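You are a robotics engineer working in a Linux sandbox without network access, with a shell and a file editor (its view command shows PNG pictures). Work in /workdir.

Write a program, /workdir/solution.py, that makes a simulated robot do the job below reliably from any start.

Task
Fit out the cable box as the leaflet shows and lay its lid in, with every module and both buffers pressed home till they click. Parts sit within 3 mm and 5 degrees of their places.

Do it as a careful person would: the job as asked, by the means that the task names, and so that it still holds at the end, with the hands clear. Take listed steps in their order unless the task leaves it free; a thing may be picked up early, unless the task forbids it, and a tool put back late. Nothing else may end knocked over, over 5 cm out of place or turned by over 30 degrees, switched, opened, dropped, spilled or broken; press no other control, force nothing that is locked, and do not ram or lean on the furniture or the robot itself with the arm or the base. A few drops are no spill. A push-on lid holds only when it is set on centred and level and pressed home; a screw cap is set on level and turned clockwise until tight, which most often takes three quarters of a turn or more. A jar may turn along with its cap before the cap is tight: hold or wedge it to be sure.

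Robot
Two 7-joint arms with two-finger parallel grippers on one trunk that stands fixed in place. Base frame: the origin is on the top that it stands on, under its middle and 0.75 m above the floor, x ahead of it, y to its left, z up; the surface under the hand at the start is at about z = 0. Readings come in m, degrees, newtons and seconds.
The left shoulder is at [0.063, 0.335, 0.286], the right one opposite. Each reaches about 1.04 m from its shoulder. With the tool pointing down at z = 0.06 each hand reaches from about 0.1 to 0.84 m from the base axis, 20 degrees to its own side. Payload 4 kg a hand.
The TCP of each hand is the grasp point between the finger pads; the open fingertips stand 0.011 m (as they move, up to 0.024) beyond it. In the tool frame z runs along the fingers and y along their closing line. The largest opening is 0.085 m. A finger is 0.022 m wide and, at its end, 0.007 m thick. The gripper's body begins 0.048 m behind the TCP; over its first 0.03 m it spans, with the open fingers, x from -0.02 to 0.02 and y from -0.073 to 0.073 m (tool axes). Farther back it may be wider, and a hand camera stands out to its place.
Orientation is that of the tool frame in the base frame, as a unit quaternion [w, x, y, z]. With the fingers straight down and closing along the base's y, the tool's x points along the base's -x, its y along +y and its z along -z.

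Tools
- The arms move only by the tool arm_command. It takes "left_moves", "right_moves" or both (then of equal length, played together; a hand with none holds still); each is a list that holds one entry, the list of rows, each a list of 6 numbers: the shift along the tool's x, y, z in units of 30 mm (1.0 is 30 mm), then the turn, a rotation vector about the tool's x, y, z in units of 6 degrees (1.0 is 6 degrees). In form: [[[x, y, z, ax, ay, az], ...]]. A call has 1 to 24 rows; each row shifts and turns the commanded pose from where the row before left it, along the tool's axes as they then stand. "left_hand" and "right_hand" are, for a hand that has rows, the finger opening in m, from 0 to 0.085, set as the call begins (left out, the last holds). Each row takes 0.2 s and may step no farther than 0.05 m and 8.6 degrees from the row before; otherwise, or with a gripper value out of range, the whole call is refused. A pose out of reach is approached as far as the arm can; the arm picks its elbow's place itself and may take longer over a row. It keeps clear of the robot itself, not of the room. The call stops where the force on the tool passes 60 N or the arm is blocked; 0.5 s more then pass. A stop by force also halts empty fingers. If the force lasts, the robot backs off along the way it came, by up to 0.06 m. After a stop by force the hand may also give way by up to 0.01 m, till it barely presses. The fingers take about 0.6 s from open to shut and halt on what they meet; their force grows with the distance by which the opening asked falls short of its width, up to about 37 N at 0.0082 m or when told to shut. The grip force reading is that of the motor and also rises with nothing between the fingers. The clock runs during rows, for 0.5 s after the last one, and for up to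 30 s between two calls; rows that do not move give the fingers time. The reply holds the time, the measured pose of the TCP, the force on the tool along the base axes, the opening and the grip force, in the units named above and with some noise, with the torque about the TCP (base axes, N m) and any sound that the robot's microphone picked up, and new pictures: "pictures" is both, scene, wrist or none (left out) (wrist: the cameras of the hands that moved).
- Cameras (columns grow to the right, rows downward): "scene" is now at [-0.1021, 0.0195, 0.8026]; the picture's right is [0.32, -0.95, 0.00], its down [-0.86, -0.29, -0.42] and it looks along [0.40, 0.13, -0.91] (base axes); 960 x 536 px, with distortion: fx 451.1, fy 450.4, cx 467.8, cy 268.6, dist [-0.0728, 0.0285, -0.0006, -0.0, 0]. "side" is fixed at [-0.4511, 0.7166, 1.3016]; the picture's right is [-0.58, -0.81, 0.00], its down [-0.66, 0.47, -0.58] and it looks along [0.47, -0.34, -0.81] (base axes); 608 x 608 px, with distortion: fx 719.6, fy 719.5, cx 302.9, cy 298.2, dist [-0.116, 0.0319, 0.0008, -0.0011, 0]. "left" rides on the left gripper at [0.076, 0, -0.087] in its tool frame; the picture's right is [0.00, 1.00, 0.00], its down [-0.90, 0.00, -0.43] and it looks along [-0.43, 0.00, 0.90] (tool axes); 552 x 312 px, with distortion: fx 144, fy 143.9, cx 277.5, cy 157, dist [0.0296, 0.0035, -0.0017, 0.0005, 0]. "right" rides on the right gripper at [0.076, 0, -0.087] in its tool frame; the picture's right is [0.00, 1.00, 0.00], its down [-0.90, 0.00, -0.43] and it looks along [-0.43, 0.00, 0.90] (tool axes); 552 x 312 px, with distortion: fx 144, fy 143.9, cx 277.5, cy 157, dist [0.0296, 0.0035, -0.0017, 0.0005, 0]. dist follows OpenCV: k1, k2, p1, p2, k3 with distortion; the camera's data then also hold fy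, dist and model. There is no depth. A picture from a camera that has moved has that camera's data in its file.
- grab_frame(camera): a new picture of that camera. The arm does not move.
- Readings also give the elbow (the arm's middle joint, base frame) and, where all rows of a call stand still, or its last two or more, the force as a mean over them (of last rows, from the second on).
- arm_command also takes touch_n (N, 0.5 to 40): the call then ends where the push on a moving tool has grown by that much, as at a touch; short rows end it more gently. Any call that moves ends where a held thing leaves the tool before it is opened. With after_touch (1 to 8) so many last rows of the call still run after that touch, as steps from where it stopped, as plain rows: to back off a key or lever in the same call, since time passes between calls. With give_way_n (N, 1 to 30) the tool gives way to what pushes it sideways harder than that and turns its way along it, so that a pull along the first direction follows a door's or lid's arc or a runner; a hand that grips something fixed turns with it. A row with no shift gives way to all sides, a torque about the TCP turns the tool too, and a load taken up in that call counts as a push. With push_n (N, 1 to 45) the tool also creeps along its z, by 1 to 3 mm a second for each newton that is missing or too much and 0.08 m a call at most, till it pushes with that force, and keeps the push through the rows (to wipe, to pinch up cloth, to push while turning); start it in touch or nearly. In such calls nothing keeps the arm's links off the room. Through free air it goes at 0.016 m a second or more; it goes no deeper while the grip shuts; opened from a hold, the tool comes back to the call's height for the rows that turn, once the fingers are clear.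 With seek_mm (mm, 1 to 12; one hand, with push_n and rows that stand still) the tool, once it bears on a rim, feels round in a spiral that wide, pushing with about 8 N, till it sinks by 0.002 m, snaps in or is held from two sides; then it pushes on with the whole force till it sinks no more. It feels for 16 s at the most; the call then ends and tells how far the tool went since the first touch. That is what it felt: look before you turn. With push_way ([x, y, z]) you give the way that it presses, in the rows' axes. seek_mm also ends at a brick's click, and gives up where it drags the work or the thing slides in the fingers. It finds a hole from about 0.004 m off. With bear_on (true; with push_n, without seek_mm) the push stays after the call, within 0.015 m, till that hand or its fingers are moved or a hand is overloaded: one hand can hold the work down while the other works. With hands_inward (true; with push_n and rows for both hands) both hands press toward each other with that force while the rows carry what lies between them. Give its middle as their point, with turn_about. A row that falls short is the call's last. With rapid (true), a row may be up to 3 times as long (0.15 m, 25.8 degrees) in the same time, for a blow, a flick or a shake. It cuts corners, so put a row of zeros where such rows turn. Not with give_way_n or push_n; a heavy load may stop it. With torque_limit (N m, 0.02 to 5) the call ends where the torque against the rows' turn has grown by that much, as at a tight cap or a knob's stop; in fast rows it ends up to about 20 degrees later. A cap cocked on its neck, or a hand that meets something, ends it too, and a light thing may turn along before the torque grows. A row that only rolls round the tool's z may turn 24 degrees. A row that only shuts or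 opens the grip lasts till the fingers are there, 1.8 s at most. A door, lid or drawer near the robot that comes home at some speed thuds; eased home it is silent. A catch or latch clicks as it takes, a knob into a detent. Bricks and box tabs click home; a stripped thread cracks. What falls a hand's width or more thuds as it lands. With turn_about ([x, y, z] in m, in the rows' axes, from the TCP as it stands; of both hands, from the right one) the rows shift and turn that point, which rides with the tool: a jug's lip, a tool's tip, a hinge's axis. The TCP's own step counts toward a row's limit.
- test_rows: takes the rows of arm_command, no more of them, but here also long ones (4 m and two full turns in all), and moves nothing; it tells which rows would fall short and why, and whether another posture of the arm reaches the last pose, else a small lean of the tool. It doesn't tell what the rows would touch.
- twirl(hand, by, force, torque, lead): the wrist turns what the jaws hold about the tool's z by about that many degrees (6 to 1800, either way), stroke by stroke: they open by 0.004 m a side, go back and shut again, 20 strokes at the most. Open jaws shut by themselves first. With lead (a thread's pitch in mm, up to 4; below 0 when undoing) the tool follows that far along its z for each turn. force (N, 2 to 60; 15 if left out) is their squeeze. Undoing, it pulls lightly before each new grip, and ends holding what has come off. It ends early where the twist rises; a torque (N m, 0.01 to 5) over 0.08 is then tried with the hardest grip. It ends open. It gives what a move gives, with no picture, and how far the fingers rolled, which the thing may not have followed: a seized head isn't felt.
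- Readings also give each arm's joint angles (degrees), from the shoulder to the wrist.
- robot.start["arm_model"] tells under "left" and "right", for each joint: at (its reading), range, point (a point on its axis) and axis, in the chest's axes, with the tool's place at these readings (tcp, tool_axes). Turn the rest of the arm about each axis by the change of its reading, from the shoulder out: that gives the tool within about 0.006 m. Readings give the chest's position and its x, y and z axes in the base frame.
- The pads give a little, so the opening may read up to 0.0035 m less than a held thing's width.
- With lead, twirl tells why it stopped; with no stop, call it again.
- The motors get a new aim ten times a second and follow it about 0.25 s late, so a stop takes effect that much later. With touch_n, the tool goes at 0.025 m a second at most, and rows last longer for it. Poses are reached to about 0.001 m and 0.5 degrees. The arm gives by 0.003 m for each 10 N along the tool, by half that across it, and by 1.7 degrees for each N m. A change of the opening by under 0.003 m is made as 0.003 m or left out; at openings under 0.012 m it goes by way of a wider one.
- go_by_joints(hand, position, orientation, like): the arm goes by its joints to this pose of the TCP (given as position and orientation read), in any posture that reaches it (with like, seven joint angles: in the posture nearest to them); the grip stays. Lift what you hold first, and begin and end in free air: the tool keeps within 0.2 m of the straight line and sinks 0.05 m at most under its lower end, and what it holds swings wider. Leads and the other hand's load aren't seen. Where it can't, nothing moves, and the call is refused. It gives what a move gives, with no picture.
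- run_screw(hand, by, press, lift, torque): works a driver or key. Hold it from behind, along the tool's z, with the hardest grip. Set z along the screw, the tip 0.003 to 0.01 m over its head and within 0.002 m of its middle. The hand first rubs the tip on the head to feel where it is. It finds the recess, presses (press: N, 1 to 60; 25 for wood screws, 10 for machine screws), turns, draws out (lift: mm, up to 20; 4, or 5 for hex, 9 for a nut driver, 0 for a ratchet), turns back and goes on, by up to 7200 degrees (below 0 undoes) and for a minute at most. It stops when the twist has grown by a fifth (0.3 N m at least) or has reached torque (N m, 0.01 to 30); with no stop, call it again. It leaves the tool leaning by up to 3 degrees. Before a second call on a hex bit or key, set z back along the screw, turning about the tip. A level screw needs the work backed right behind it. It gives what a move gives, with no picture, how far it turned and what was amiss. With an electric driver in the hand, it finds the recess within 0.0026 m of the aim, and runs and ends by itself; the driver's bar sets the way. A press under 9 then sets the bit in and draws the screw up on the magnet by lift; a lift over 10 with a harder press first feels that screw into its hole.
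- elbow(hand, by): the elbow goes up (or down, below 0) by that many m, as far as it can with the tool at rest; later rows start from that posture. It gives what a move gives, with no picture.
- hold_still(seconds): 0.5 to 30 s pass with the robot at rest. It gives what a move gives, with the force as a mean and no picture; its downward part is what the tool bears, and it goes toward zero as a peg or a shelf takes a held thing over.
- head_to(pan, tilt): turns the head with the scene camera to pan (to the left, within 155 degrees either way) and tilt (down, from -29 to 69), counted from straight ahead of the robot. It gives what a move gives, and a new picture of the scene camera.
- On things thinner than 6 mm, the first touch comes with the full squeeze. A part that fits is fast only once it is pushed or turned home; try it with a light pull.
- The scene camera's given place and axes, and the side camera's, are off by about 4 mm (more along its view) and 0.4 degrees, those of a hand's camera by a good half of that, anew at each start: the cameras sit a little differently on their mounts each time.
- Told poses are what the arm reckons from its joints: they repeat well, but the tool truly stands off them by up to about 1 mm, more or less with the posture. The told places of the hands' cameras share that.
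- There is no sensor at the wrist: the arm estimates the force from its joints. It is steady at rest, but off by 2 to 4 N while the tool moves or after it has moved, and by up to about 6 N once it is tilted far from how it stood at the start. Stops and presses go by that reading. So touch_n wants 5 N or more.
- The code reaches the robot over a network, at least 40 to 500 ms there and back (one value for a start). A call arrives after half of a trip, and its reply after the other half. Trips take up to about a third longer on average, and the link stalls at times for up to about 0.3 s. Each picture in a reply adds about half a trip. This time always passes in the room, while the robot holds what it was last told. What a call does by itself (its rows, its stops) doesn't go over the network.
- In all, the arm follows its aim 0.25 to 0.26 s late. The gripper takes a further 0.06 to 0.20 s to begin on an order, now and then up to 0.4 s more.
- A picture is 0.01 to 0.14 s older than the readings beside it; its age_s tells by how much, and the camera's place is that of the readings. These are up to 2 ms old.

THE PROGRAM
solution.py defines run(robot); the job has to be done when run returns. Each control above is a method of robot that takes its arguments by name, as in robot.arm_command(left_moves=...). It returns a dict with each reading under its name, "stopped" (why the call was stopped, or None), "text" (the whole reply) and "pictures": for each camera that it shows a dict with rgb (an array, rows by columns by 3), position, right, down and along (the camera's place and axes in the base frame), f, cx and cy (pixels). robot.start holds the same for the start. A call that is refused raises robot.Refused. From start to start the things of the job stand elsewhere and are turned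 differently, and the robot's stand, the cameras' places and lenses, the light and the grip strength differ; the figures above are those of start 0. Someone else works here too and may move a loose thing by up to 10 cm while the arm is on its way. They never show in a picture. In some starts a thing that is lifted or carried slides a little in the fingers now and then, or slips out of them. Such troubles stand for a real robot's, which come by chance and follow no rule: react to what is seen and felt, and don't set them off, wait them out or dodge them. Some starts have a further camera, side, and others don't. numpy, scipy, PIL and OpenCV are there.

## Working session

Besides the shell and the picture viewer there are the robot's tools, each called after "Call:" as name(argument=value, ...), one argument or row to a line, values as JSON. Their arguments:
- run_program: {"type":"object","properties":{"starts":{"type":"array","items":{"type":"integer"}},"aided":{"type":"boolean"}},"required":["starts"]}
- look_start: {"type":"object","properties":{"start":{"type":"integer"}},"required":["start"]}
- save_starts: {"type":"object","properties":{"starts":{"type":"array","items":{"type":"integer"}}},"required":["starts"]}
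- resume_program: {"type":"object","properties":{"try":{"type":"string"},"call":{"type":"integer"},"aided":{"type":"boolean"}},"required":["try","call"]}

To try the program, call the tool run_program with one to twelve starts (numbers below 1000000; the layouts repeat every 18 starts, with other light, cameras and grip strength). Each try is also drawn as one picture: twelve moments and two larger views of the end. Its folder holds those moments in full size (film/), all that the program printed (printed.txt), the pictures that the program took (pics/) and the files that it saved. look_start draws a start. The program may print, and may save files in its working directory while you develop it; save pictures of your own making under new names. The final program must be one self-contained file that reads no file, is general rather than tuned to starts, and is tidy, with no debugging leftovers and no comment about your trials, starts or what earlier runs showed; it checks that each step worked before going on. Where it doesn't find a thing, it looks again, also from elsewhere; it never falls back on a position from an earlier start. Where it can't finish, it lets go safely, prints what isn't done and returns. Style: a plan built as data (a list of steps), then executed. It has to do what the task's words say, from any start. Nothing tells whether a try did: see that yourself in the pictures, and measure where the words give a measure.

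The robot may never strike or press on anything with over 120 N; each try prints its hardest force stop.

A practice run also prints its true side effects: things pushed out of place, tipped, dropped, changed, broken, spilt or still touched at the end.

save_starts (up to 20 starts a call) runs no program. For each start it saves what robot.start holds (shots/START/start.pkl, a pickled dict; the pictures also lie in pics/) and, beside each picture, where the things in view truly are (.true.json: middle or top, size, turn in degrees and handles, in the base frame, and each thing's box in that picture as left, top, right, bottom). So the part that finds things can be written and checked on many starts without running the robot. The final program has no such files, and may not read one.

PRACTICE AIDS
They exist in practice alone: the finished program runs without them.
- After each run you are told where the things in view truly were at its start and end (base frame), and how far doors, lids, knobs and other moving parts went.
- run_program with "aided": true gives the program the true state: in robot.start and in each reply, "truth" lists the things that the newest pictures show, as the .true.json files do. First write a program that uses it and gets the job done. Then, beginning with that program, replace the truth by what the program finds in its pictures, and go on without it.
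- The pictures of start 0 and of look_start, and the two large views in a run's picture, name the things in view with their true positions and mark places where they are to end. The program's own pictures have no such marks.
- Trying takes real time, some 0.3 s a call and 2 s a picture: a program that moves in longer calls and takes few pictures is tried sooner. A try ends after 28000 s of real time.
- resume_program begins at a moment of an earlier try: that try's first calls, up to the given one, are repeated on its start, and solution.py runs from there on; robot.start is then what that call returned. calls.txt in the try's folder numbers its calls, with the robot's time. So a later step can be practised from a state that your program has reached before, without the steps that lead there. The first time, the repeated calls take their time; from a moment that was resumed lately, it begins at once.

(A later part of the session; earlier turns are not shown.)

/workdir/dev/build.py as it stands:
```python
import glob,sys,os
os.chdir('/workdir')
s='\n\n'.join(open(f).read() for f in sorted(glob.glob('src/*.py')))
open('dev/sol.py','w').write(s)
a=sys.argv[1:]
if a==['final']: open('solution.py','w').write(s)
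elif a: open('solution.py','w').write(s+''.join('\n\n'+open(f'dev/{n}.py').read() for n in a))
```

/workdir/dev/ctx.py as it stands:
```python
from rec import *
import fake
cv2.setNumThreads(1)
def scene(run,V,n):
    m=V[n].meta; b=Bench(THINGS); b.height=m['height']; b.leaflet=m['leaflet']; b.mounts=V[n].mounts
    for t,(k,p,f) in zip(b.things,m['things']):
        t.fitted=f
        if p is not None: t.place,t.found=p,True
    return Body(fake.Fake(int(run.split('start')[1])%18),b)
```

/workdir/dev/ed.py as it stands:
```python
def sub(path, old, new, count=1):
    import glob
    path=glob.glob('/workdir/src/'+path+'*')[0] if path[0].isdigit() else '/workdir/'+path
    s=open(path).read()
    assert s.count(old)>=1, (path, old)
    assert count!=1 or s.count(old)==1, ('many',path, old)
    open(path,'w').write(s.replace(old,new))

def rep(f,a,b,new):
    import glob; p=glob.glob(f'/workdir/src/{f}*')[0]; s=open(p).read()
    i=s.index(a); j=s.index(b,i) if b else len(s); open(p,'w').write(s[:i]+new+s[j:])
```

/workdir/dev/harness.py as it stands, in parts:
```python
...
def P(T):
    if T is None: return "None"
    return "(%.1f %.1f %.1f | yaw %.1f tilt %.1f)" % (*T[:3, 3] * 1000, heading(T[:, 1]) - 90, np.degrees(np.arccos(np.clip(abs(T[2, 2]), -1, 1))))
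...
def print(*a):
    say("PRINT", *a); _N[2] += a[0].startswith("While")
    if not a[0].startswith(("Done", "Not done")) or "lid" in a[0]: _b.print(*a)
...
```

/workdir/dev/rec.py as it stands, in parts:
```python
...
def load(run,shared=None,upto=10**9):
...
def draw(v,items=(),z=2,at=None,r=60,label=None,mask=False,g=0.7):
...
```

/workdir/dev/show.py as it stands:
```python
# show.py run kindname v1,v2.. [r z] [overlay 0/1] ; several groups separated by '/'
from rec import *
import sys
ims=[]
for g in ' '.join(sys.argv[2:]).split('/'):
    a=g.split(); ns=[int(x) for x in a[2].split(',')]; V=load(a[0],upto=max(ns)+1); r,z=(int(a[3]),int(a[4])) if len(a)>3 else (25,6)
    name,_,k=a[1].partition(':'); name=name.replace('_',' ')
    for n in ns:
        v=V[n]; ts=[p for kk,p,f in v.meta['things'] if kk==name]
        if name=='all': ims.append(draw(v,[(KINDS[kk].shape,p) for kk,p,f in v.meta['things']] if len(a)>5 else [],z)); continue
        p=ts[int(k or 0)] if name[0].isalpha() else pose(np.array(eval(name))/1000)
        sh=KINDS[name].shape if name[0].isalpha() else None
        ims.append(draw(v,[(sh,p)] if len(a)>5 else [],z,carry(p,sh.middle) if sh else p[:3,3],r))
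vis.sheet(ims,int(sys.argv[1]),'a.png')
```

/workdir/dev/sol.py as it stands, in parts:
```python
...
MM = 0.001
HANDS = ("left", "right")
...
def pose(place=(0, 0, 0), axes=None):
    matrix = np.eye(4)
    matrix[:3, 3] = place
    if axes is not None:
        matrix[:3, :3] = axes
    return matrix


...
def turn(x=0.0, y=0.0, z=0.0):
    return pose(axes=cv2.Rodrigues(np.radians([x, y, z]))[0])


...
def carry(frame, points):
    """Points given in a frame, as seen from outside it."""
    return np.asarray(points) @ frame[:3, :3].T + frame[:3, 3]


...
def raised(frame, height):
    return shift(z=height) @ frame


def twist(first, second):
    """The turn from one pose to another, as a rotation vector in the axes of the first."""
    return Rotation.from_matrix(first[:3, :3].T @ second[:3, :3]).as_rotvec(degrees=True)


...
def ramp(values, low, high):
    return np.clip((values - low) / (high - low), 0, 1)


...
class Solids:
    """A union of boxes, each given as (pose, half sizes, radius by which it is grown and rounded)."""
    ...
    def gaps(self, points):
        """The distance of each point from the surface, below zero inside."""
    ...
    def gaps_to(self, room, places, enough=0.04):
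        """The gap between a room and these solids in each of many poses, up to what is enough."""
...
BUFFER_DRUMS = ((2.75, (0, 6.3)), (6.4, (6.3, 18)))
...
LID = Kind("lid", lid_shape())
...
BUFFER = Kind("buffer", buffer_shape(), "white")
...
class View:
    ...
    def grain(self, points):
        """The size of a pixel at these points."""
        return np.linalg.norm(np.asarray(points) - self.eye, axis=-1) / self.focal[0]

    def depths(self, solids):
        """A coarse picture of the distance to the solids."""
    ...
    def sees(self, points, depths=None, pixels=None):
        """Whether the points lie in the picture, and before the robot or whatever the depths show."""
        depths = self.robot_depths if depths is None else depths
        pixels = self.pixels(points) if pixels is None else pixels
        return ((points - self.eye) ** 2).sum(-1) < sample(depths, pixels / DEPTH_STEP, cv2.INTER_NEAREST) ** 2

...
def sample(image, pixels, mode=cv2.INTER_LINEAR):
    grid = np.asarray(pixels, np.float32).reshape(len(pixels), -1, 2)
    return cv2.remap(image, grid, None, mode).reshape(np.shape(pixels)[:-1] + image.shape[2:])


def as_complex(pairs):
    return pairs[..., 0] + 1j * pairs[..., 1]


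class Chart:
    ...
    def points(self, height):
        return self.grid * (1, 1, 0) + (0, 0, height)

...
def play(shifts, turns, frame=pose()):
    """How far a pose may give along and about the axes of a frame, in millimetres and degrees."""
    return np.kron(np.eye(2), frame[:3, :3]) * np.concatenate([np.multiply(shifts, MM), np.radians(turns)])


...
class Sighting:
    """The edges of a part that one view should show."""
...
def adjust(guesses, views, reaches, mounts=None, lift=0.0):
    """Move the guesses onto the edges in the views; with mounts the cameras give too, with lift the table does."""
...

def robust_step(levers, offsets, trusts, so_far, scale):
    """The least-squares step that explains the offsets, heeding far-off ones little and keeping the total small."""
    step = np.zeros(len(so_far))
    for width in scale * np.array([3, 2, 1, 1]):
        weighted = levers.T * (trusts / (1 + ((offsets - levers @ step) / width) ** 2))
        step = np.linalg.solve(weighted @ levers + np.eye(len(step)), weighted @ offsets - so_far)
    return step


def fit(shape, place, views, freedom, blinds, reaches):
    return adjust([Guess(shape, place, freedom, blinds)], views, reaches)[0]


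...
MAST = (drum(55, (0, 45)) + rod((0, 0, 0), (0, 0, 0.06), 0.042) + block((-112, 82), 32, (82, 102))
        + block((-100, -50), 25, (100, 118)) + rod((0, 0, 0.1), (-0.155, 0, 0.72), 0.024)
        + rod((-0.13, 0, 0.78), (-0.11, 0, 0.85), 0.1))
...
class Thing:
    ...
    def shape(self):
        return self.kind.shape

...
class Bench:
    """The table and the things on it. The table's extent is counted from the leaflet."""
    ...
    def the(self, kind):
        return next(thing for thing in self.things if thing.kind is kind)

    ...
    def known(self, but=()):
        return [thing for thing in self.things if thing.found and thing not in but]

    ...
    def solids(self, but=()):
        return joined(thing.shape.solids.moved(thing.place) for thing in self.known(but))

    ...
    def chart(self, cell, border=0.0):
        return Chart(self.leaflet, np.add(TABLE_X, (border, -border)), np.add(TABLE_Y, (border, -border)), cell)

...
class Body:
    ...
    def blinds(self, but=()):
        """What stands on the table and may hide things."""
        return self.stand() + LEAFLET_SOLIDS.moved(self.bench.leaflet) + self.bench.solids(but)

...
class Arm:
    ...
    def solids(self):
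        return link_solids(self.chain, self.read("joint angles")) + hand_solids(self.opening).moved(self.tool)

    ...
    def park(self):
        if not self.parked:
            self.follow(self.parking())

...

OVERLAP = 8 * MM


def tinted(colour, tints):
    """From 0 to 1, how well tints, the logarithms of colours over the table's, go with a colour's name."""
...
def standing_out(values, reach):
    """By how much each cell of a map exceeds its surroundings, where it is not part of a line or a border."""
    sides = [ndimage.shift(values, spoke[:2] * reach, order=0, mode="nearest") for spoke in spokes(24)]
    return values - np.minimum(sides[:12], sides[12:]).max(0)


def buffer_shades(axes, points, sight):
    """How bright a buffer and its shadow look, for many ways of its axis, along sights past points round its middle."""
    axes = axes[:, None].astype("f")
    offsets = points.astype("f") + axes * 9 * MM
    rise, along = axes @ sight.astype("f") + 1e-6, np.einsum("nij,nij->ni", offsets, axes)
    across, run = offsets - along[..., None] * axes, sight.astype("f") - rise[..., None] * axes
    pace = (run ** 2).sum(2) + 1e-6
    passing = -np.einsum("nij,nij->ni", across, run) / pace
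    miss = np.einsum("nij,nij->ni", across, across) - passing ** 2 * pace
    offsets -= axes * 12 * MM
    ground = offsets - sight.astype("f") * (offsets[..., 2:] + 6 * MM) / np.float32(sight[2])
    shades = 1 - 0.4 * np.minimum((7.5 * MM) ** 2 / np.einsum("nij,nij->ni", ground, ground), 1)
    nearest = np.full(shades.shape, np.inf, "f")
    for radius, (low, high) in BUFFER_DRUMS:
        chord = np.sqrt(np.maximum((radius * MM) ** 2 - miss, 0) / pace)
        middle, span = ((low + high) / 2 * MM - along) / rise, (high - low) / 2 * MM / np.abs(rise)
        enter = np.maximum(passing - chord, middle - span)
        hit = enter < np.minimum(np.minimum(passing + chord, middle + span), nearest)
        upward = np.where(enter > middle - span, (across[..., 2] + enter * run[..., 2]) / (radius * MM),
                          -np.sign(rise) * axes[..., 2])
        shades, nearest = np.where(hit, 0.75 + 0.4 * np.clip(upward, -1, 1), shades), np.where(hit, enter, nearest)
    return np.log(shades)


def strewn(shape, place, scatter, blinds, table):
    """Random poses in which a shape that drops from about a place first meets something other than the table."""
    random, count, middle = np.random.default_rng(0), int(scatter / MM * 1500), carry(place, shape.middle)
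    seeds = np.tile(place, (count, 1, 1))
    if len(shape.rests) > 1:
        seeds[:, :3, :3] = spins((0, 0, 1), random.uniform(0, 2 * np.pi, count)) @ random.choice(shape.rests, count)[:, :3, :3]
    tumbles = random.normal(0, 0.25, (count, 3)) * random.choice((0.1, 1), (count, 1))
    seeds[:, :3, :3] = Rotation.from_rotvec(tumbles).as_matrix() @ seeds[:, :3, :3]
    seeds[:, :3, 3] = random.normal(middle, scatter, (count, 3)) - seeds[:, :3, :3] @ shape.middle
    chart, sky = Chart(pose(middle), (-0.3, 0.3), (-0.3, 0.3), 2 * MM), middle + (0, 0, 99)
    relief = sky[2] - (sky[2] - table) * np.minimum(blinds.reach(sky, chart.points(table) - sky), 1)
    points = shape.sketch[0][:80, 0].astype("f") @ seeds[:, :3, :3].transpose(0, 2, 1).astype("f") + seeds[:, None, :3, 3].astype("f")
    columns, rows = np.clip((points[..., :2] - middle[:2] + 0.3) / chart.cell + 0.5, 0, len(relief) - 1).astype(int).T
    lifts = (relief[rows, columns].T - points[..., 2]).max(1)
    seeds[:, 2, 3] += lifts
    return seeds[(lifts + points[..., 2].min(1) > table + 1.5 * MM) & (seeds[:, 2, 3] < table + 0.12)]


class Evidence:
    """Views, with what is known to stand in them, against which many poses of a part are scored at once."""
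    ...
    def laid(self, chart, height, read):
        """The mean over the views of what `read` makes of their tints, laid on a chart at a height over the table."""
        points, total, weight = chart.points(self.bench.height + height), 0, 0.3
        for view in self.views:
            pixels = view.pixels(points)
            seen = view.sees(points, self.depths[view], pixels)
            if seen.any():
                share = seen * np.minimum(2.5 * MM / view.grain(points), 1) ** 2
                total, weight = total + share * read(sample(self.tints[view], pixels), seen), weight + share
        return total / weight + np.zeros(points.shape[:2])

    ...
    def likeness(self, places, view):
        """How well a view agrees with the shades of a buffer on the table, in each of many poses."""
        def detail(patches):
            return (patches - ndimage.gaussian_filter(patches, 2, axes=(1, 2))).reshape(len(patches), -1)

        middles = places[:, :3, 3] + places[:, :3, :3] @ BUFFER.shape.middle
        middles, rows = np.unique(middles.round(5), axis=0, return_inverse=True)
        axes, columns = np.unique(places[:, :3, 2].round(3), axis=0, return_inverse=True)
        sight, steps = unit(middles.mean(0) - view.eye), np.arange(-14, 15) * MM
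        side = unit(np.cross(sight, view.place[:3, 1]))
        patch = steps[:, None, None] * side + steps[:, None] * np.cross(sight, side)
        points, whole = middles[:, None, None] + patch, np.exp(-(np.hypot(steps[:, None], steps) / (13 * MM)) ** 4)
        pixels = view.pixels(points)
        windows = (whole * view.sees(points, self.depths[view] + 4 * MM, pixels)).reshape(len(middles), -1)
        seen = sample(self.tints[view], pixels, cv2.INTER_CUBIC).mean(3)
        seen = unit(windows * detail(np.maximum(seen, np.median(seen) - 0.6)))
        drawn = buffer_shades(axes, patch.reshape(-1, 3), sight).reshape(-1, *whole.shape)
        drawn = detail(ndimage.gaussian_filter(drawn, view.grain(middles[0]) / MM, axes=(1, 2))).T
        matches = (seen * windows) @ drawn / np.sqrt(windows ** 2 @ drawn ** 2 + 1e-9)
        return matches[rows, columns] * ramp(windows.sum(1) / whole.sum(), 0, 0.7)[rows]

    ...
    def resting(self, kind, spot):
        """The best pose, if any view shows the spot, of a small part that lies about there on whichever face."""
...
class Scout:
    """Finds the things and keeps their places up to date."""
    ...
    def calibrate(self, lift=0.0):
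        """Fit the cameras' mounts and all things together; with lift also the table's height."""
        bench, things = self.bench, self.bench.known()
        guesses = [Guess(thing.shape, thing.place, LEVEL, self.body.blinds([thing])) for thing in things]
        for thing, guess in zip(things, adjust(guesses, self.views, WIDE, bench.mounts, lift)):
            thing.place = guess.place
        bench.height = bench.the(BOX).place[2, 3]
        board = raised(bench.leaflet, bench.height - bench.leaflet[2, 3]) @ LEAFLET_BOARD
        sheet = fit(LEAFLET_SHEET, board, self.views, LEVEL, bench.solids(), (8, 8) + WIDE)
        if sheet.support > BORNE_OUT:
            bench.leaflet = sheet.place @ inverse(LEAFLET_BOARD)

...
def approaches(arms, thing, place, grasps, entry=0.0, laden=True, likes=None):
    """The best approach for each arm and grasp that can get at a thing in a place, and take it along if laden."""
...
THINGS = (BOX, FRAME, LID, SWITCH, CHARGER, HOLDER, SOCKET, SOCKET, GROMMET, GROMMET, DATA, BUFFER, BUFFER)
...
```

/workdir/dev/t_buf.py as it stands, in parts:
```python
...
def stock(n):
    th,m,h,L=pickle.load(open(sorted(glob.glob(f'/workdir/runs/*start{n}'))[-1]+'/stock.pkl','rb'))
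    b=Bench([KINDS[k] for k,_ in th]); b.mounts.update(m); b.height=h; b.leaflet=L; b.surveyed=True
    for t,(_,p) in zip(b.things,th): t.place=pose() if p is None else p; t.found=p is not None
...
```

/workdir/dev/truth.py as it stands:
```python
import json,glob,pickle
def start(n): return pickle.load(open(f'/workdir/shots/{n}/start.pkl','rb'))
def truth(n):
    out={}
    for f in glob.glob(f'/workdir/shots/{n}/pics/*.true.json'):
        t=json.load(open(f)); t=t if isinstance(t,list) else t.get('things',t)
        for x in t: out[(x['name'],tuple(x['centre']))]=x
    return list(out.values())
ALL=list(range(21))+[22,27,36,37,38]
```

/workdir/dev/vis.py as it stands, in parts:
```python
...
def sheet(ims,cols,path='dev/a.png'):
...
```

View /workdir/dev/a.png

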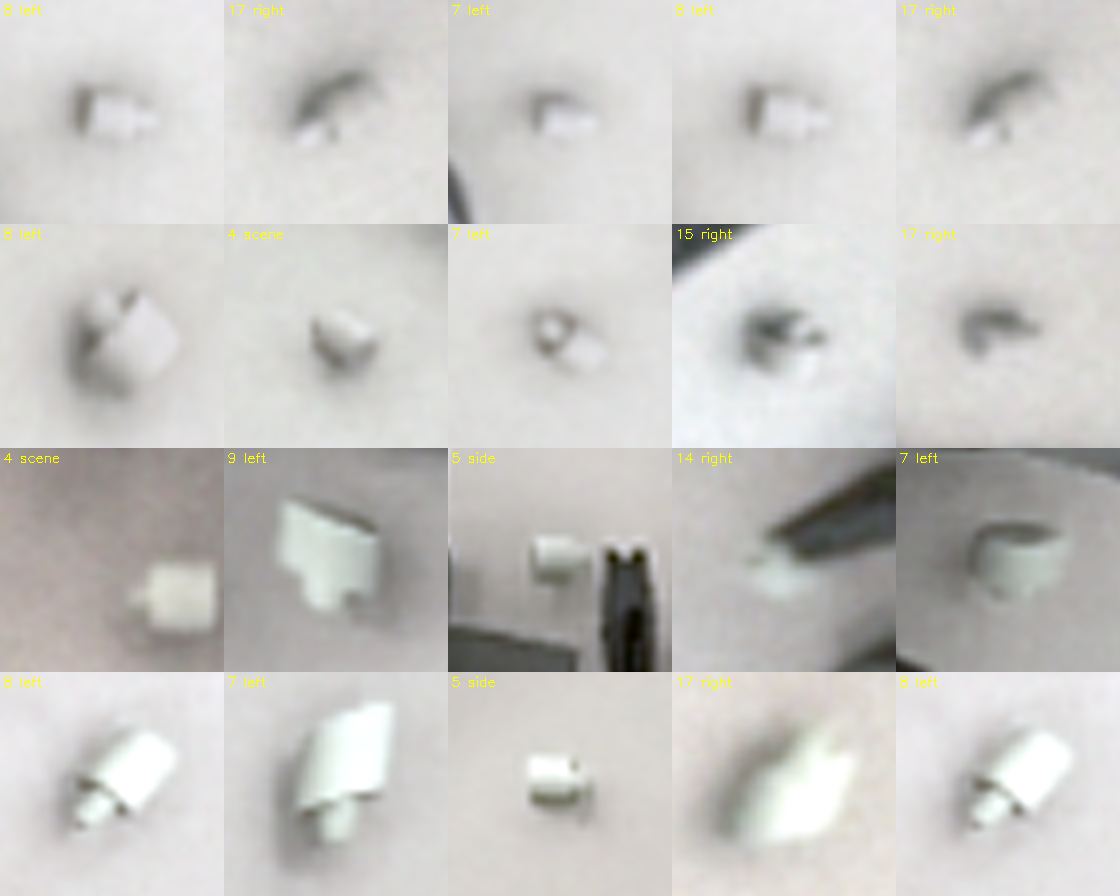

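```bash
cd /workdir/dev; cat ../src/30*; cat > t_x.py <<'E'
from ctx import *
import os
for d in sorted(glob.glob('/workdir/runs/02[23]*')):
    run=os.path.basename(d); V=load(run,upto=24); body=scene(run,V,22); b=body.bench; o=[]
    for v in V[:6]: v.mounts=b.mounts
    for v in [v for v in V[:7] if v.camera not in HANDS and v.meta['call']>0]:
        gs=[fit(t.shape,t.place,[v],play((0,0,0),(0,0,0)),body.blinds([t]),(1.5,)) for t in b.known()]
        m=b.mounts[v.camera]; o.append((v.camera,round(sum(g.support*g.shown for g in gs)/sum(g.shown for g in gs),2),np.r_[m[:3,3]*1e3].round().tolist(),twist(pose(),m).round(1).tolist()))
    print(run[-2:],o)
    if run.endswith('47'): vis.sheet([draw(V[4],[(t.shape,t.place) for t in b.known()],2,np.array([.2,0,0]),190)],1,'a.png')
E
OMP_NUM_THREADS=1 python t_x.py | sed 's/np.float..//g'| tr -d "()'" | cut -c1-400
```

```text
# ---------------------------------------------------------------- pictures

DEPTH_STEP = 4


class View:
    """One picture, with its camera's place and with the robot as it stood in it."""

    def __init__(self, camera, picture, mounts, robot):
        self.camera, self.rgb, self.mounts = camera, picture["rgb"], mounts
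        self.told = pose(picture["position"], np.transpose([picture["right"], picture["down"], picture["along"]]))
        self.focal = np.array([picture["f"], picture.get("fy", picture["f"])])
        self.centre = np.array([picture["cx"], picture["cy"]])
        self.distortion = np.array(picture.get("dist", np.zeros(5)), float)
        self.robot = Solids((place, half, radius + MM) for place, half, radius in robot.parts)

    @property
    def place(self):
        return self.told @ self.mounts[self.camera]

    @property
    def eye(self):
        return self.place[:3, 3]

    def pixels(self, points):
        x, y, depth = np.moveaxis(within(self.place, points).astype(np.float32), -1, 0)
        depth = np.maximum(depth, 1e-6)
        x, y = np.clip(x / depth, -4, 4), np.clip(y / depth, -4, 4)
        k1, k2, p1, p2, k3, fx, fy, cx, cy = np.concatenate([self.distortion, self.focal, self.centre]).tolist()
        square = x * x + y * y
        scale = 1 + square * (k1 + square * (k2 + square * k3)) + 2 * (p1 * y + p2 * x)
        return np.stack([fx * (x * scale + p2 * square) + cx, fy * (y * scale + p1 * square) + cy], -1)

    def grain(self, points):
        """The size of a pixel at these points."""
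        return np.linalg.norm(np.asarray(points) - self.eye, axis=-1) / self.focal[0]

    def depths(self, solids):
        """A coarse picture of the distance to the solids."""
        rows, columns = np.mgrid[:self.rgb.shape[0]:DEPTH_STEP, :self.rgb.shape[1]:DEPTH_STEP]
        bent = (np.stack([columns, rows], -1) - self.centre) / self.focal
        straight = cv2.undistortPoints(bent.reshape(-1, 1, 2), np.eye(3), self.distortion).reshape(bent.shape)
        rays = unit(np.dstack([straight, np.ones(rows.shape)])) @ self.place[:3, :3].T
        depths = np.minimum(solids.reach(self.eye, rays), 9).astype(np.float32)
        depths[[0, -1]] = depths[:, [0, -1]] = 0
        return depths

    @cached_property
    def robot_depths(self):
        return cv2.erode(self.depths(self.robot), np.ones((3, 3)))

    def frames(self, points):
        pixels = self.pixels(points)
        return ((pixels > 4) & (pixels < np.array(self.rgb.shape[1::-1]) - 5)).all(-1)

    def sees(self, points, depths=None, pixels=None):
        """Whether the points lie in the picture, and before the robot or whatever the depths show."""
        depths = self.robot_depths if depths is None else depths
        pixels = self.pixels(points) if pixels is None else pixels
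        return ((points - self.eye) ** 2).sum(-1) < sample(depths, pixels / DEPTH_STEP, cv2.INTER_NEAREST) ** 2

    def shades(self):
        return np.log(cv2.GaussianBlur(self.rgb.astype(np.float32), (0, 0), 0.7) + 12)

    @cached_property
    def ridges(self):
        return ridges(self.shades())

    @cached_property
    def noise(self):
        """The step in colour that the picture's grain alone may bring about."""
        smooth = cv2.blur(self.rgb.astype(np.float32), (1, 3))
        return 2 + 2 * float(np.percentile(np.linalg.norm(smooth[:, 2:] - smooth[:, :-2], axis=2), 35))


def ridges(shades, counted=Ellipsis):
    """The edges in a picture: at each pixel a vector up to 1 long, at twice the angle of the edge."""
    across, down = cv2.Scharr(shades, -1, 1, 0), cv2.Scharr(shades, -1, 0, 1)
    energy = (across ** 2 + down ** 2).sum(2)
    level = cv2.dilate(energy, np.ones((3, 3))) + 5 * np.percentile(energy[counted], 40) + 0.3
    return np.dstack([(down ** 2 - across ** 2).sum(2) / level, -2 * (across * down).sum(2) / level])


def sample(image, pixels, mode=cv2.INTER_LINEAR):
    grid = np.asarray(pixels, np.float32).reshape(len(pixels), -1, 2)
    return cv2.remap(image, grid, None, mode).reshape(np.shape(pixels)[:-1] + image.shape[2:])


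def as_complex(pairs):
    return pairs[..., 0] + 1j * pairs[..., 1]


class Chart:
    """A level grid over the table, on which many views are laid together."""

    def __init__(self, frame, x, y, cell):
        self.frame, self.cell = frame, cell
        self.grid = carry(frame, np.stack(np.meshgrid(np.arange(*x, cell), np.arange(*y, cell), 0.0), -1)[:, :, 0])

    def points(self, height):
        return self.grid * (1, 1, 0) + (0, 0, height)

    def sweep(self, layers, turning, step):
        """For each heading, the level pose at which a pattern fits best; the best of them come first.

        A layer is a map, the pattern's points in it and their values. Values turn `turning` times with the pattern.
        """
        size = self.grid.shape[:2]
        padded = [fft.next_fast_len(side + int(0.25 / self.cell)) for side in size]
        spectra = [fft.fft2(values.astype(np.complex64), padded) for values, _, _ in layers]
        found = []
        for yaw in np.arange(0, 360, step):
            total = 0
            for spectrum, (_, points, values) in zip(spectra, layers):
                columns, rows, _ = np.round(carry(turn(z=yaw), points) / self.cell).astype(int).T
                pattern = np.zeros(padded, np.complex64)
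                np.add.at(pattern, (rows, columns), values * np.exp(1j * turning * np.radians(yaw)))
                total = total + spectrum * fft.fft2(pattern).conj()
            scores = fft.ifft2(total).real[:size[0], :size[1]]
            cell = np.unravel_index(scores.argmax(), size)
            found.append((scores[cell], pose(self.grid[cell] * (1, 1, 0), (self.frame @ turn(z=yaw))[:3, :3])))
        return [place for _, place in sorted(found, key=lambda entry: -entry[0])]
19 [scene, 0.9, [-1.0, -1.0, 3.0], [-0.4, 0.5, 0.1], side, 0.84, [1.0, 0.0, 1.0], [-0.1, -0.0, 0.1]]
20 [scene, 0.91, [-0.0, -0.0, -2.0], [-0.2, 0.4, 0.3], side, 0.88, [0.0, 0.0, 1.0], [0.1, -0.3, -0.0]]
21 [scene, 0.9, [-5.0, -1.0, -2.0], [0.2, 0.4, -0.1], side, 0.88, [0.0, -3.0, -3.0], [-0.1, 0.1, -0.1]]
22 [scene, 0.51, [-7.0, 4.0, 10.0], [0.7, 0.6, 0.3], side, 0.9, [2.0, -2.0, -1.0], [-0.0, 0.0, 0.0]]
25 [scene, 0.9, [7.0, -6.0, -0.0], [-0.3, -0.1, -0.3], side, 0.87, [0.0, 4.0, 4.0], [0.3, 0.3, -0.1]]
26 [scene, 0.86, [3.0, -0.0, 0.0], [-0.1, -0.1, 0.5], side, 0.86, [5.0, -0.0, -2.0], [0.3, 0.2, 0.2]]
28 [scene, 0.88, [-0.0, -5.0, 6.0], [0.4, -0.2, 0.2], side, 0.85, [-1.0, -3.0, 0.0], [-0.1, 0.0, -0.1]]
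30 [scene, 0.91, [1.0, -2.0, 4.0], [0.2, 0.2, 0.1], side, 0.9, [-0.0, 2.0, 0.0], [0.1, -0.1, 0.1]]
41 [scene, 0.82, [1.0, -0.0, 3.0], [0.0, -0.1, 0.2], side, 0.86, [0.0, -0.0, 2.0], [-0.1, 0.1, 0.2]]
42 [scene, 0.86, [-1.0, 2.0, 1.0], [-0.5, 0.4, 0.0], side, 0.87, [-1.0, 1.0, -1.0], [-0.4, 0.1, -0.0]]
47 [scene, 0.34, [0.0, -3.0, 0.0], [-0.0, 0.4, 0.5], side, 0.92, [1.0, 3.0, 0.0], [0.1, 0.3, -0.1]]
49 [scene, 0.88, [1.0, -1.0, 1.0], [-0.2, 0.3, -0.3], side, 0.86, [-2.0, -4.0, -0.0], [0.2, 0.2, 0.0]]
50 [scene, 0.9, [5.0, 3.0, -4.0], [0.1, -0.3, 0.3], side, 0.88, [-1.0, -4.0, -1.0], [-0.4, 0.2, 0.2]]
51 [scene, 0.89, [6.0, 2.0, 11.0], [0.5, -0.3, 0.3], side, 0.86, [-1.0, -1.0, -0.0], [-0.0, -0.2, 0.0]]
52 [scene, 0.86, [-0.0, 2.0, -4.0], [0.0, 0.1, 0.2], side, 0.9, [3.0, -4.0, 0.0], [-0.0, 0.1, 0.2]]
```

View /workdir/dev/a.png

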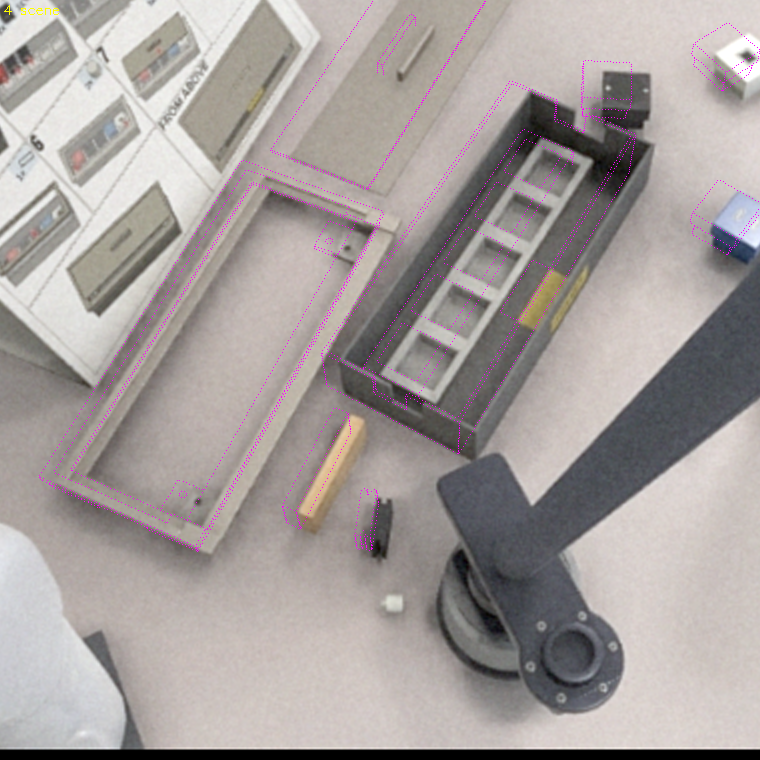

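```bash
cd /workdir/dev; python - <<'E'
from ed import sub, rep
sub('35','''def robust_step(''','''def aimed(view, guesses):
    """The turn of a camera by which the edges of the guesses fall best on those in its picture."""
    edges = [(guess.place, Sighting(guess.shape, guess.place, view, guess.blinds).edges) for guess in guesses]
    pixels, ahead = (view.pixels(np.vstack([carry(place, edge[:, 0] + edge[:, 1] * far) for place, edge in edges]))
                     for far in (0, MM))
    if len(pixels) < 100:
        return pose()
    offsets, along = np.array(list(itertools.product(range(-20, 21), repeat=2))), as_complex(ahead - pixels)
    matches = as_complex(sample(view.ridges, pixels + offsets[:, None])) * along.conj() / (along + 1e-6)
    right, down = np.degrees(offsets[matches.real.sum(1).argmax()] / view.focal)
    return turn(x=down, y=-right)


def robust_step(''')
sub('64','''        for thing, guess in zip(things, adjust(''','''        for view in self.views:
            if view.camera not in HANDS:
                bench.mounts[view.camera] = bench.mounts[view.camera] @ aimed(view, guesses)
        for thing, guess in zip(things, adjust(''')
E
python build.py; cat > mk_bench.py <<'E'
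from ctx import *
import os,re
from truth import *
out=[]
for d in sorted(glob.glob('/workdir/runs/01[89]*')+glob.glob('/workdir/runs/02*')):
    run=os.path.basename(d)
    if not os.path.exists(d+'/stock.pkl') or not os.path.exists(d+'/state0.pkl'): continue
    V=load(run,upto=45); nv=next(i for i,v in enumerate(V) if v.meta['things'][0][1] is not None)
    th,m,h,L=pickle.load(open(d+'/stock.pkl','rb')); n=int(run.split('start')[1])%18
    body=scene(run,V,nv); b=body.bench
    for t,(k,p) in zip(b.things,th):
        if p is not None and not t.found and t.kind is not BUFFER: t.place,t.found=raised(p,b.height-h),True
        if t.kind is BUFFER: t.found=False
    V=[v for v in V[:nv] if v.meta['call']>1]
    for v in V: v.mounts=b.mounts
    s=Scout(body); s.views=V; s.calibrate(.003); o=[]
    for v in V[:2]:
        gs=[fit(t.shape,t.place,[v],play((0,0,0),(0,0,0)),body.blinds([t]),(1.5,)) for t in b.known()]; o.append(round(float(sum(g.support*g.shown for g in gs)/sum(g.shown for g in gs)),2))
    ps=[np.array(x['centre'][:2]) for x in truth(n) if x['name']=='lid buffer']
    ps+=[q for q in [carry(p,BUFFER.shape.middle)[:2] for k,p in th if k=='buffer' and p is not None] if all(np.linalg.norm(q-x)>.012 for x in ps)]
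    ev=Evidence(b,V,body.blinds()); ch=b.chart(.003,.01); hh=.0083; pts=ch.points(b.height+hh); lay=[]
    for v in ev.views:
        px=v.pixels(pts); seen=v.sees(pts,ev.depths[v],px); lay.append((sample(ev.tints[v],px).mean(2).astype('f2'),(seen*np.minimum(.0025/v.grain(pts),1)**2).astype('f2')))
    out.append((run,ps,pts.astype('f'),ev.blinds.gaps(pts-(0,0,hh/2)).astype('f')-hh/2,lay)); print(run,o,len(ps),end='; ',flush=True)
pickle.dump(out,open('bench.pkl','wb'))
E
OMP_NUM_THREADS=1 python mk_bench.py 2>&1 | cut -c1-1500
```

```text
018_start18 [0.88, 0.84] 2; 018_start20 [0.91, 0.88] 2; 018_start23 [0.9, 0.67] 2; 018_start24 [0.83, 0.87] 2; 018_start29 [0.92, 0.87] 2; 018_start30 [0.91, 0.91] 2; 022_start19 [0.91, 0.84] 1; 022_start20 [0.91, 0.89] 2; 022_start21 [0.91, 0.88] 2; 022_start22 [0.89, 0.9] 2; 022_start25 [0.9, 0.87] 2; 022_start26 [0.86, 0.86] 2; 022_start28 [0.88, 0.85] 2; 022_start30 [0.91, 0.91] 2; 023_start41 [0.83, 0.86] 2; 023_start42 [0.86, 0.87] 2; 023_start47 [0.86, 0.92] 2; 023_start49 [0.89, 0.87] 2; 023_start50 [0.91, 0.89] 2; 023_start51 [0.89, 0.86] 2; 023_start52 [0.86, 0.9] 2; 
```

```bash
cd /workdir/dev; cat > t_cue4.py <<'E'
from rec import *
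D=pickle.load(open('bench.pkl','rb'))
G=lambda g,s:cv2.GaussianBlur(g,(0,0),s)
def grad(g): return ndimage.morphological_gradient(g,3)
cues={'white':lambda g:ramp(ndimage.white_tophat(g,7),.04,.3),
 'black':lambda g:ramp(ndimage.black_tophat(g,7),.04,.3),
 'sum':lambda g:ramp(ndimage.white_tophat(g,7)+ndimage.black_tophat(g,7),.05,.3),
 'max':lambda g:ramp(np.maximum(ndimage.white_tophat(g,7),ndimage.black_tophat(g,7)),.03,.2),
 'grad':lambda g:ramp(grad(g),.03,.15),
 'grad2':lambda g:ramp(grad(g),.04,.25),
 'med':lambda g:ramp(np.abs(g-(cv2.medianBlur(np.clip(g*100+200,0,255).astype('u1'),13).astype('f')-199.5)/100),.02,.12)}
size=BUFFER.shape.radius/.003
for name,c in cues.items():
    o=[];vals=[]
    for run,ps,pts,gap,lay in D:
        m=sum(c(g.astype('f'))*w for g,w in lay)/(.3+sum(w.astype('f') for g,w in lay))*(gap>.002)
        bl=standing_out(G(m,size/4),1.2*size+3); pk=(bl==ndimage.maximum_filter(bl,int(2*size)+3))&(bl>.02); S=pts[pk][np.argsort(-bl[pk])]
        for p in ps:
            d=np.linalg.norm(S[:,:2]-p,axis=1); o.append(int(np.argmax(d<.015)) if d.min()<.015 else 99); vals.append(np.sort(bl[pk])[::-1][min(o[-1],len(S)-1)])
    print(name,*o,'| min val %.2f'%min(vals))
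E
OMP_NUM_THREADS=1 python t_cue4.py 2>&1 | cut -c1-300
```

```text
white 1 0 1 3 1 0 2 3 7 3 5 99 1 1 3 18 10 6 3 1 9 3 0 1 1 4 99 2 1 57 38 3 4 0 1 6 0 2 1 2 3 | min val 0.02
black 13 9 4 10 10 14 99 14 5 10 10 3 21 7 11 3 4 14 9 35 4 19 30 40 40 9 4 14 6 6 1 7 22 18 20 11 3 33 0 3 6 | min val 0.07
sum 6 5 1 4 2 0 8 12 6 11 15 7 1 1 3 4 3 13 8 6 7 6 1 7 7 13 6 9 3 7 1 5 10 8 5 13 2 3 0 4 6 | min val 0.42
max 3 7 1 2 2 0 5 7 4 9 15 8 2 1 2 4 2 12 10 6 7 2 0 7 7 14 9 8 2 6 0 5 8 7 5 9 2 4 0 3 4 | min val 0.51
grad 99 11 3 4 2 1 5 4 2 11 33 5 0 3 2 2 7 11 19 41 6 3 62 21 21 36 5 5 4 8 4 4 29 6 5 10 6 6 99 3 5 | min val 0.29
grad2 18 4 0 2 0 1 3 1 1 12 31 6 0 1 2 0 6 16 12 9 3 0 10 10 10 34 5 0 2 3 0 1 20 2 0 4 2 5 3 2 3 | min val 0.49
med 8 14 5 1 3 1 4 18 3 17 42 10 3 3 1 6 5 27 17 4 17 4 7 12 12 33 9 7 4 14 0 9 14 13 12 11 8 9 1 3 7 | min val 0.43
```

```bash
cd /workdir/dev; python - <<'E'
from ed import sub, rep
sub('62','ramp(ndimage.white_tophat(grey, 7), 0.04, 0.3)','ramp(np.maximum(ndimage.white_tophat(grey, 7), ndimage.black_tophat(grey, 7)), 0.03, 0.2)')
E
python build.py; grep -n "DROP buf" -A75 ../runs/023_start42/log.txt | grep "note buf\|view\|DROP\| est" | awk '/view/{printf " v%s", $3; next} {printf "\n%s", $0}' | cut -c1-160; grep -n "DROP lid" -A75 ../runs/023_start50/log.txt | grep "note lid\|view\|DROP\| est\|misfit" | awk '/view/{printf " v%s", $3; next} {printf "\n%s", $0}' | cut -c1-160;  grep -n "DROP gro" -A62 ../runs/023_start41/log.txt | grep "view\|DROP\|note gr" | awk '/view/{printf " v%s", $3; next} {printf "\n%s", $0}' | cut -c1-160
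```

```text
892: DROP buffer (170.8 -128.6 97.7 | yaw 17.4 tilt 0.1) v129 v130 v131 v132 v133 v134 v135 v136 v137 v138 v139
931- est [86.0, -479.0, -3.0] truth [([173.0, -129.0, 4.0], 12.0, 0), ([74.0, -223.0, -3.0], -172.0, 91)]
932- note buffer (78.1 -476.1 -2.6 | yaw -21.7 tilt 90.0) sup 0.23 shown 0 score 0.23 REJECTED v140 v141
946- est [74.0, -225.0, -3.0] truth [([173.0, -129.0, 4.0], 12.0, 0), ([74.0, -223.0, -3.0], -172.0, 91)]
947- note buffer (83.2 -223.3 -2.6 | yaw -171.3 tilt 90.0) sup 0.27 shown 0 score 0.27 REJECTED v142 v143
956- est [206.0, -247.0, -3.0] truth [([173.0, -129.0, 4.0], 12.0, 0), ([74.0, -223.0, -3.0], -172.0, 91)]
957- note buffer (196.9 -248.1 -2.6 | yaw 5.5 tilt 90.0) sup 0.27 shown 0 score 0.27 REJECTED v144 v145

1048: DROP lid (146.1 161.8 130.1 | yaw -96.2 tilt 0.3) v153 v154 v155 v156 v157 v158 v159 v160 v161
1076- est [178.0, 135.0, 53.0] truth [([179.0, 135.0, 53.0], 84.0, 0)]
1078- est [213.0, 155.0, 8.0] truth [([148.0, 162.0, 73.0], 83.0, 0)]
1079- note lid (213.4 155.0 -0.7 | yaw 86.9 tilt 0.0) sup 0.31 shown 370 score 0.19 REJECTED v162 v163
1087- est [147.0, 162.0, 75.0] truth [([148.0, 162.0, 73.0], 83.0, 0)]
1088- note lid (147.1 161.7 65.5 | yaw -96.5 tilt 0.1) sup 0.89 shown 449 score 0.70 ok v164 v165
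1097- note lid (148.0 162.2 65.5 | yaw -96.5 tilt 0.1) sup 0.85 shown 306 score 0.62 ok v166 v167
1106- note lid (148.0 162.0 65.5 | yaw -96.5 tilt 0.1) sup 0.85 shown 306 score 0.62 ok v168 v169
1115- note lid (147.9 162.3 65.5 | yaw -96.5 tilt 0.1) sup 0.85 shown 306 score 0.62 ok

515: DROP grommet (189.8 -30.9 117.2 | yaw -50.9 tilt 0.1) v72 v73 v74 v75 v76 v77 v78 v79 v80 v81 v82
557- note grommet (206.0 -34.8 -14.5 | yaw -231.0 tilt 8.6) sup 0.55 shown 83 score 0.45 REJECTED v83 v84
567- note grommet (214.5 -26.6 10.1 | yaw -234.4 tilt 35.9) sup 0.45 shown 120 score 0.37 REJECTED v85 v86
```

```bash
cd /workdir/dev; python show.py 7 023_start42 173,-129,4 129,130,131,132,133,134,135 25 4 / 023_start42 74,-223,-3 140,141,132,133,134,135,136 25 4 / 023_start41 188,-28,62 72,73,74,75,76,81,82 50 2; cat > t_x.py <<'E'
from ctx import *
run='023_start50'; V=load(run); body=scene(run,V,169); b=body.bench; t=b.the(LID)
for a in body.arms: a.park()
print(len(approaches(body.arms,t,t.place,t.shape.grasps,laden=False)),[round(float(t.shape.solids.gaps_to(MAST,raised(t.place,h)))*1e3,1) for h in (0,.018,.036,.066)])
E
python t_x.py
```

```text
56 [13.8, -2.3, -0.8, 29.2]
```

View /workdir/dev/a.png

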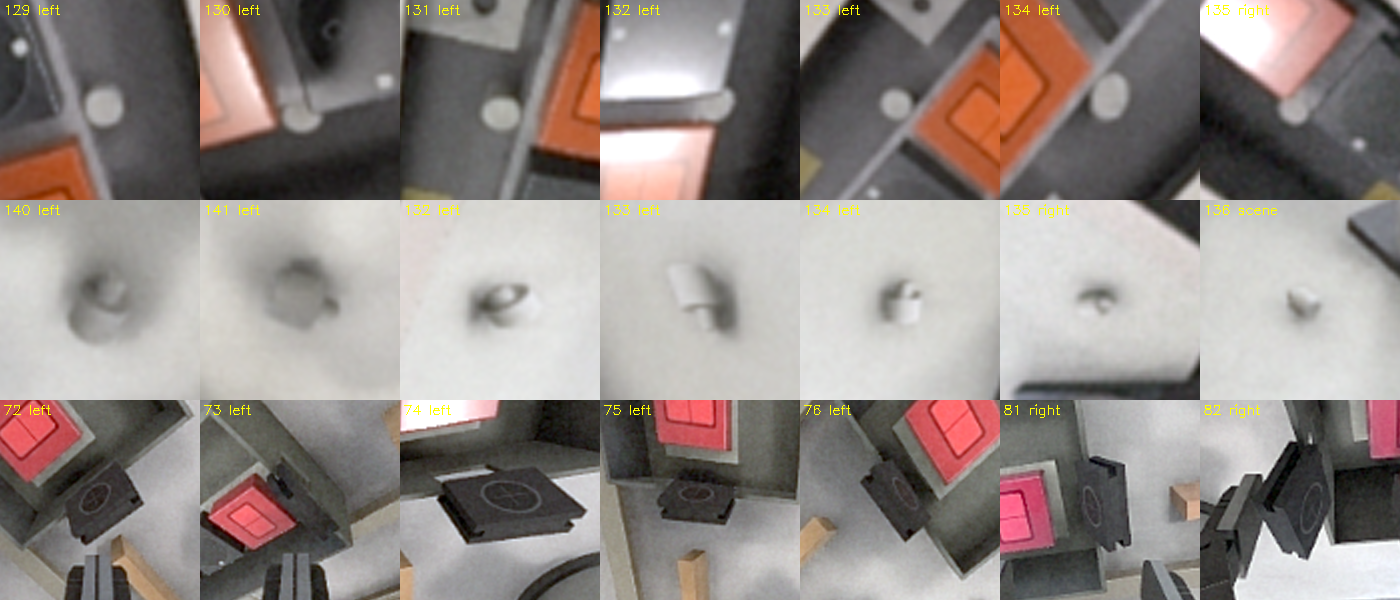

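```bash
cd /workdir/dev; cat > mk_b2.py <<'E'
from ctx import *
import os,re
from truth import *
out=[]
for d in sorted(glob.glob('/workdir/runs/02*')):
    run=os.path.basename(d); n=int(run.split('start')[1])%18; V=None; last=[]
    ps=[np.array(x['centre'][:2]) for x in truth(n) if x['name']=='lid buffer']
    for l in open(d+'/log.txt'):
        if l.startswith('   view'): last.append(int(l.split()[1]))
        m=re.match(r' note buffer \((\S+) (\S+) (\S+) \| yaw (\S+) tilt (\S+)\) sup \S+ shown 0 score (\S+) (\S+)',l)
        if m and last:
            V=V or load(run); x,y,z,yaw,tl,sc=map(float,m.groups()[:6]); vs=[V[i] for i in last[-2:]]
            body=scene(run,V,last[-1]); b=body.bench
            place=pose((x/1e3,y/1e3,z/1e3),(turn(z=yaw)@BUFFER.shape.rests[0 if tl>45 else 1])[:3,:3]); mid=carry(place,BUFFER.shape.middle)
            good=m[7]=='ok' or any(np.linalg.norm(mid[:2]-p)<.012 for p in ps)
            for v in vs: v.mounts=dict(v.mounts); v.meta=None
            out.append((run[-2:],last[-1],good,sc,place,vs,b.height,b.leaflet,body.blinds([t for t in b.things if t.kind is BUFFER]).parts))
        if l.startswith(' note'): last=[]
pickle.dump(out,open('bench2.pkl','wb')); print(len(out),sum(o[2] for o in out))
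print(sorted((o[3],o[0],o[1]) for o in out if o[2])[:12]); print(sorted((o[3],o[0],o[1]) for o in out if not o[2])[-8:])
E
OMP_NUM_THREADS=1 python mk_b2.py 2>&1 | cut -c1-500
```

```text
164 126
[(0.27, '42', 141), (0.27, '42', 206), (0.39, '30', 23), (0.46, '28', 143), (0.51, '19', 105), (0.51, '22', 108), (0.51, '30', 89), (0.52, '49', 87), (0.54, '22', 109), (0.56, '50', 136), (0.57, '28', 145), (0.57, '50', 19)]
[(0.29, '42', 273), (0.3, '42', 31), (0.31, '42', 23), (0.32, '42', 166), (0.32, '42', 233), (0.34, '42', 191), (0.34, '47', 27), (0.34, '47', 31)]
```

```bash
cd /workdir/dev; python - <<'E'
from ed import sub, rep
rep('62','''    shades = 1 - 0.4 * np.minimum''','''def strewn''','''    shadows = 1 - 0.4 * np.minimum((7.5 * MM) ** 2 / np.einsum("nij,nij->ni", ground, ground), 1)
    nearest, facing = np.full(shadows.shape, np.inf, "f"), np.zeros_like(shadows)
    for radius, (low, high) in BUFFER_DRUMS:
        chord = np.sqrt(np.maximum((radius * MM) ** 2 - miss, 0) / pace)
        middle, span = ((low + high) / 2 * MM - along) / rise, (high - low) / 2 * MM / np.abs(rise)
        enter = np.maximum(passing - chord, middle - span)
        hit = enter < np.minimum(np.minimum(passing + chord, middle + span), nearest)
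        upward = np.where(enter > middle - span, (across[..., 2] + enter * run[..., 2]) / (radius * MM),
                          -np.sign(rise) * axes[..., 2])
        facing, nearest = np.where(hit, np.clip(upward, -1, 1), facing), np.where(hit, enter, nearest)
    return np.log([np.where(np.isinf(nearest), shadows, side + gain * facing) for side, gain in BUFFER_LIGHTS])


''')
sub('62','OVERLAP = 8 * MM\n','''OVERLAP = 8 * MM
# In different lights: how bright a buffer's side is against the table, and how much brighter its top.
BUFFER_LIGHTS = ((0.75, 0.4), (0.65, 0.17), (1.0, 0.3))
''')
sub('62','''"""How bright a buffer and its shadow look, for many ways of its axis, along sights past points round its middle."""''','''"""How bright a buffer and its shadow look past points round its middle, in each light and for each of its axes."""''')
sub('62','''        return matches[rows, columns] * ramp(''','''        matches = matches.reshape(len(middles), -1, len(axes)).max(1)
        return matches[rows, columns] * ramp(''')
E
python build.py; sed -n '/^def buffer_shades/,/^def strewn/p' sol.py | tail -5; cat > t_b2.py <<'E'
from ctx import *
import sol,sys,time
D=pickle.load(open('bench2.pkl','rb')); D=sorted([d for d in D if d[2]],key=lambda d:d[3])[:24]+[d for d in D if not d[2]]
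for L in eval(sys.argv[1]):
    sol.BUFFER_LIGHTS=L; pos=[];neg=[]; t0=time.time()
    for run,n,good,sc,place,vs,h,leaf,bl in D:
        b=Bench(THINGS); b.height,b.leaflet=h,leaf; ev=Evidence(b,vs,Solids(bl)); g=ev.resting(BUFFER,carry(place,BUFFER.shape.middle))
        if g: (pos if good else neg).append(round(g[0].score*100))
    print(L,'pos',*pos,'neg',*sorted(neg)[-10:],'%.0fs'%(time.time()-t0),flush=True)
E
(OMP_NUM_THREADS=1 python t_b2.py "[((.75,.4),),((.75,.4),(.65,.17)),((.75,.4),(.65,.17),(1,.3))]" >/tmp/p1 2>&1 & OMP_NUM_THREADS=1 python t_b2.py "[((.7,.25),),((.8,.35),(.7,.12)),((.85,.35),(.7,.2),(.7,.08))]" >/tmp/p2 2>&1; wait); cat /tmp/p1 /tmp/p2 | cut -c1-300
```

```text
        facing, nearest = np.where(hit, np.clip(upward, -1, 1), facing), np.where(hit, enter, nearest)
    return np.log([np.where(np.isinf(nearest), shadows, side + gain * facing) for side, gain in BUFFER_LIGHTS])


def strewn(shape, place, scatter, blinds, table):
((0.75, 0.4),) pos 27 27 40 45 51 52 51 52 54 56 57 57 57 57 58 58 60 59 59 60 61 62 61 62 neg 30 30 31 31 31 32 34 34 34 35 47s
((0.75, 0.4), (0.65, 0.17)) pos 49 52 48 45 51 56 75 61 54 56 57 57 59 58 58 58 59 59 59 63 61 62 71 62 neg 32 33 33 33 34 34 35 36 38 51 50s
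((0.75, 0.4), (0.65, 0.17), (1, 0.3)) pos 48 52 47 52 68 57 75 60 62 56 68 57 60 58 58 59 59 59 59 63 61 62 71 62 neg 35 35 35 36 36 36 37 37 41 51 56s
((0.7, 0.25),) pos 40 43 49 37 31 52 73 55 55 56 36 56 61 45 58 48 60 64 54 67 47 60 72 59 neg 29 29 29 29 30 30 31 32 38 40 49s
((0.8, 0.35), (0.7, 0.12)) pos 52 55 45 51 59 61 67 59 58 54 62 53 58 60 59 60 55 52 59 61 61 60 65 59 neg 32 33 34 35 35 36 36 36 37 53 51s
((0.85, 0.35), (0.7, 0.2), (0.7, 0.08)) pos 52 55 50 54 64 58 77 58 60 56 64 54 61 60 59 60 56 61 57 65 59 62 69 59 neg 33 33 35 35 35 36 37 39 40 53 55s
```

```bash
cd /workdir/dev; python - <<'E'
from ed import sub, rep
sub('62','((0.75, 0.4), (0.65, 0.17), (1.0, 0.3))','((0.85, 0.35), (0.7, 0.2), (0.7, 0.08))')
E
python build.py; cat > t_x.py <<'E'
from ctx import *
D=pickle.load(open('bench2.pkl','rb')); D=sorted([d for d in D if d[2]],key=lambda d:d[3])[:5]+[d for d in D if not d[2]]; ims=[]
for run,n,good,sc,place,vs,h,leaf,bl in D:
    b=Bench(THINGS); b.height,b.leaflet=h,leaf; ev=Evidence(b,vs,Solids(bl)); g=ev.resting(BUFFER,carry(place,BUFFER.shape.middle))
    if g and g[0].score>.385: print(run,n,good,P(g[0].place),round(g[0].score,2)); ims+=[draw(v,[(BUFFER.shape,g[0].place)],4,carry(place,BUFFER.shape.middle),22,label=f'{run} {v.number} {good}') for v in vs]
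vis.sheet(ims,8,'a.png')
E
OMP_NUM_THREADS=1 python t_x.py
```

```text
42 141 True (83.6 -222.0 -2.6 | yaw -170.4 tilt 90.0) 0.52
42 206 True (83.7 -221.4 -2.6 | yaw -168.1 tilt 90.0) 0.55
30 23 True (-44.4 -80.4 -1.0 | yaw 43.4 tilt 90.0) 0.5
28 143 True (-216.9 92.3 -3.0 | yaw -134.5 tilt 90.0) 0.54
19 105 True (309.5 169.8 2.7 | yaw 147.2 tilt 90.0) 0.64
19 23 False (208.1 -384.9 3.6 | yaw -165.4 tilt 90.0) 0.4
42 273 False (83.9 -221.6 -2.6 | yaw -168.7 tilt 90.0) 0.53
47 27 False (46.0 -397.8 -4.0 | yaw -74.6 tilt 90.0) 0.39
```

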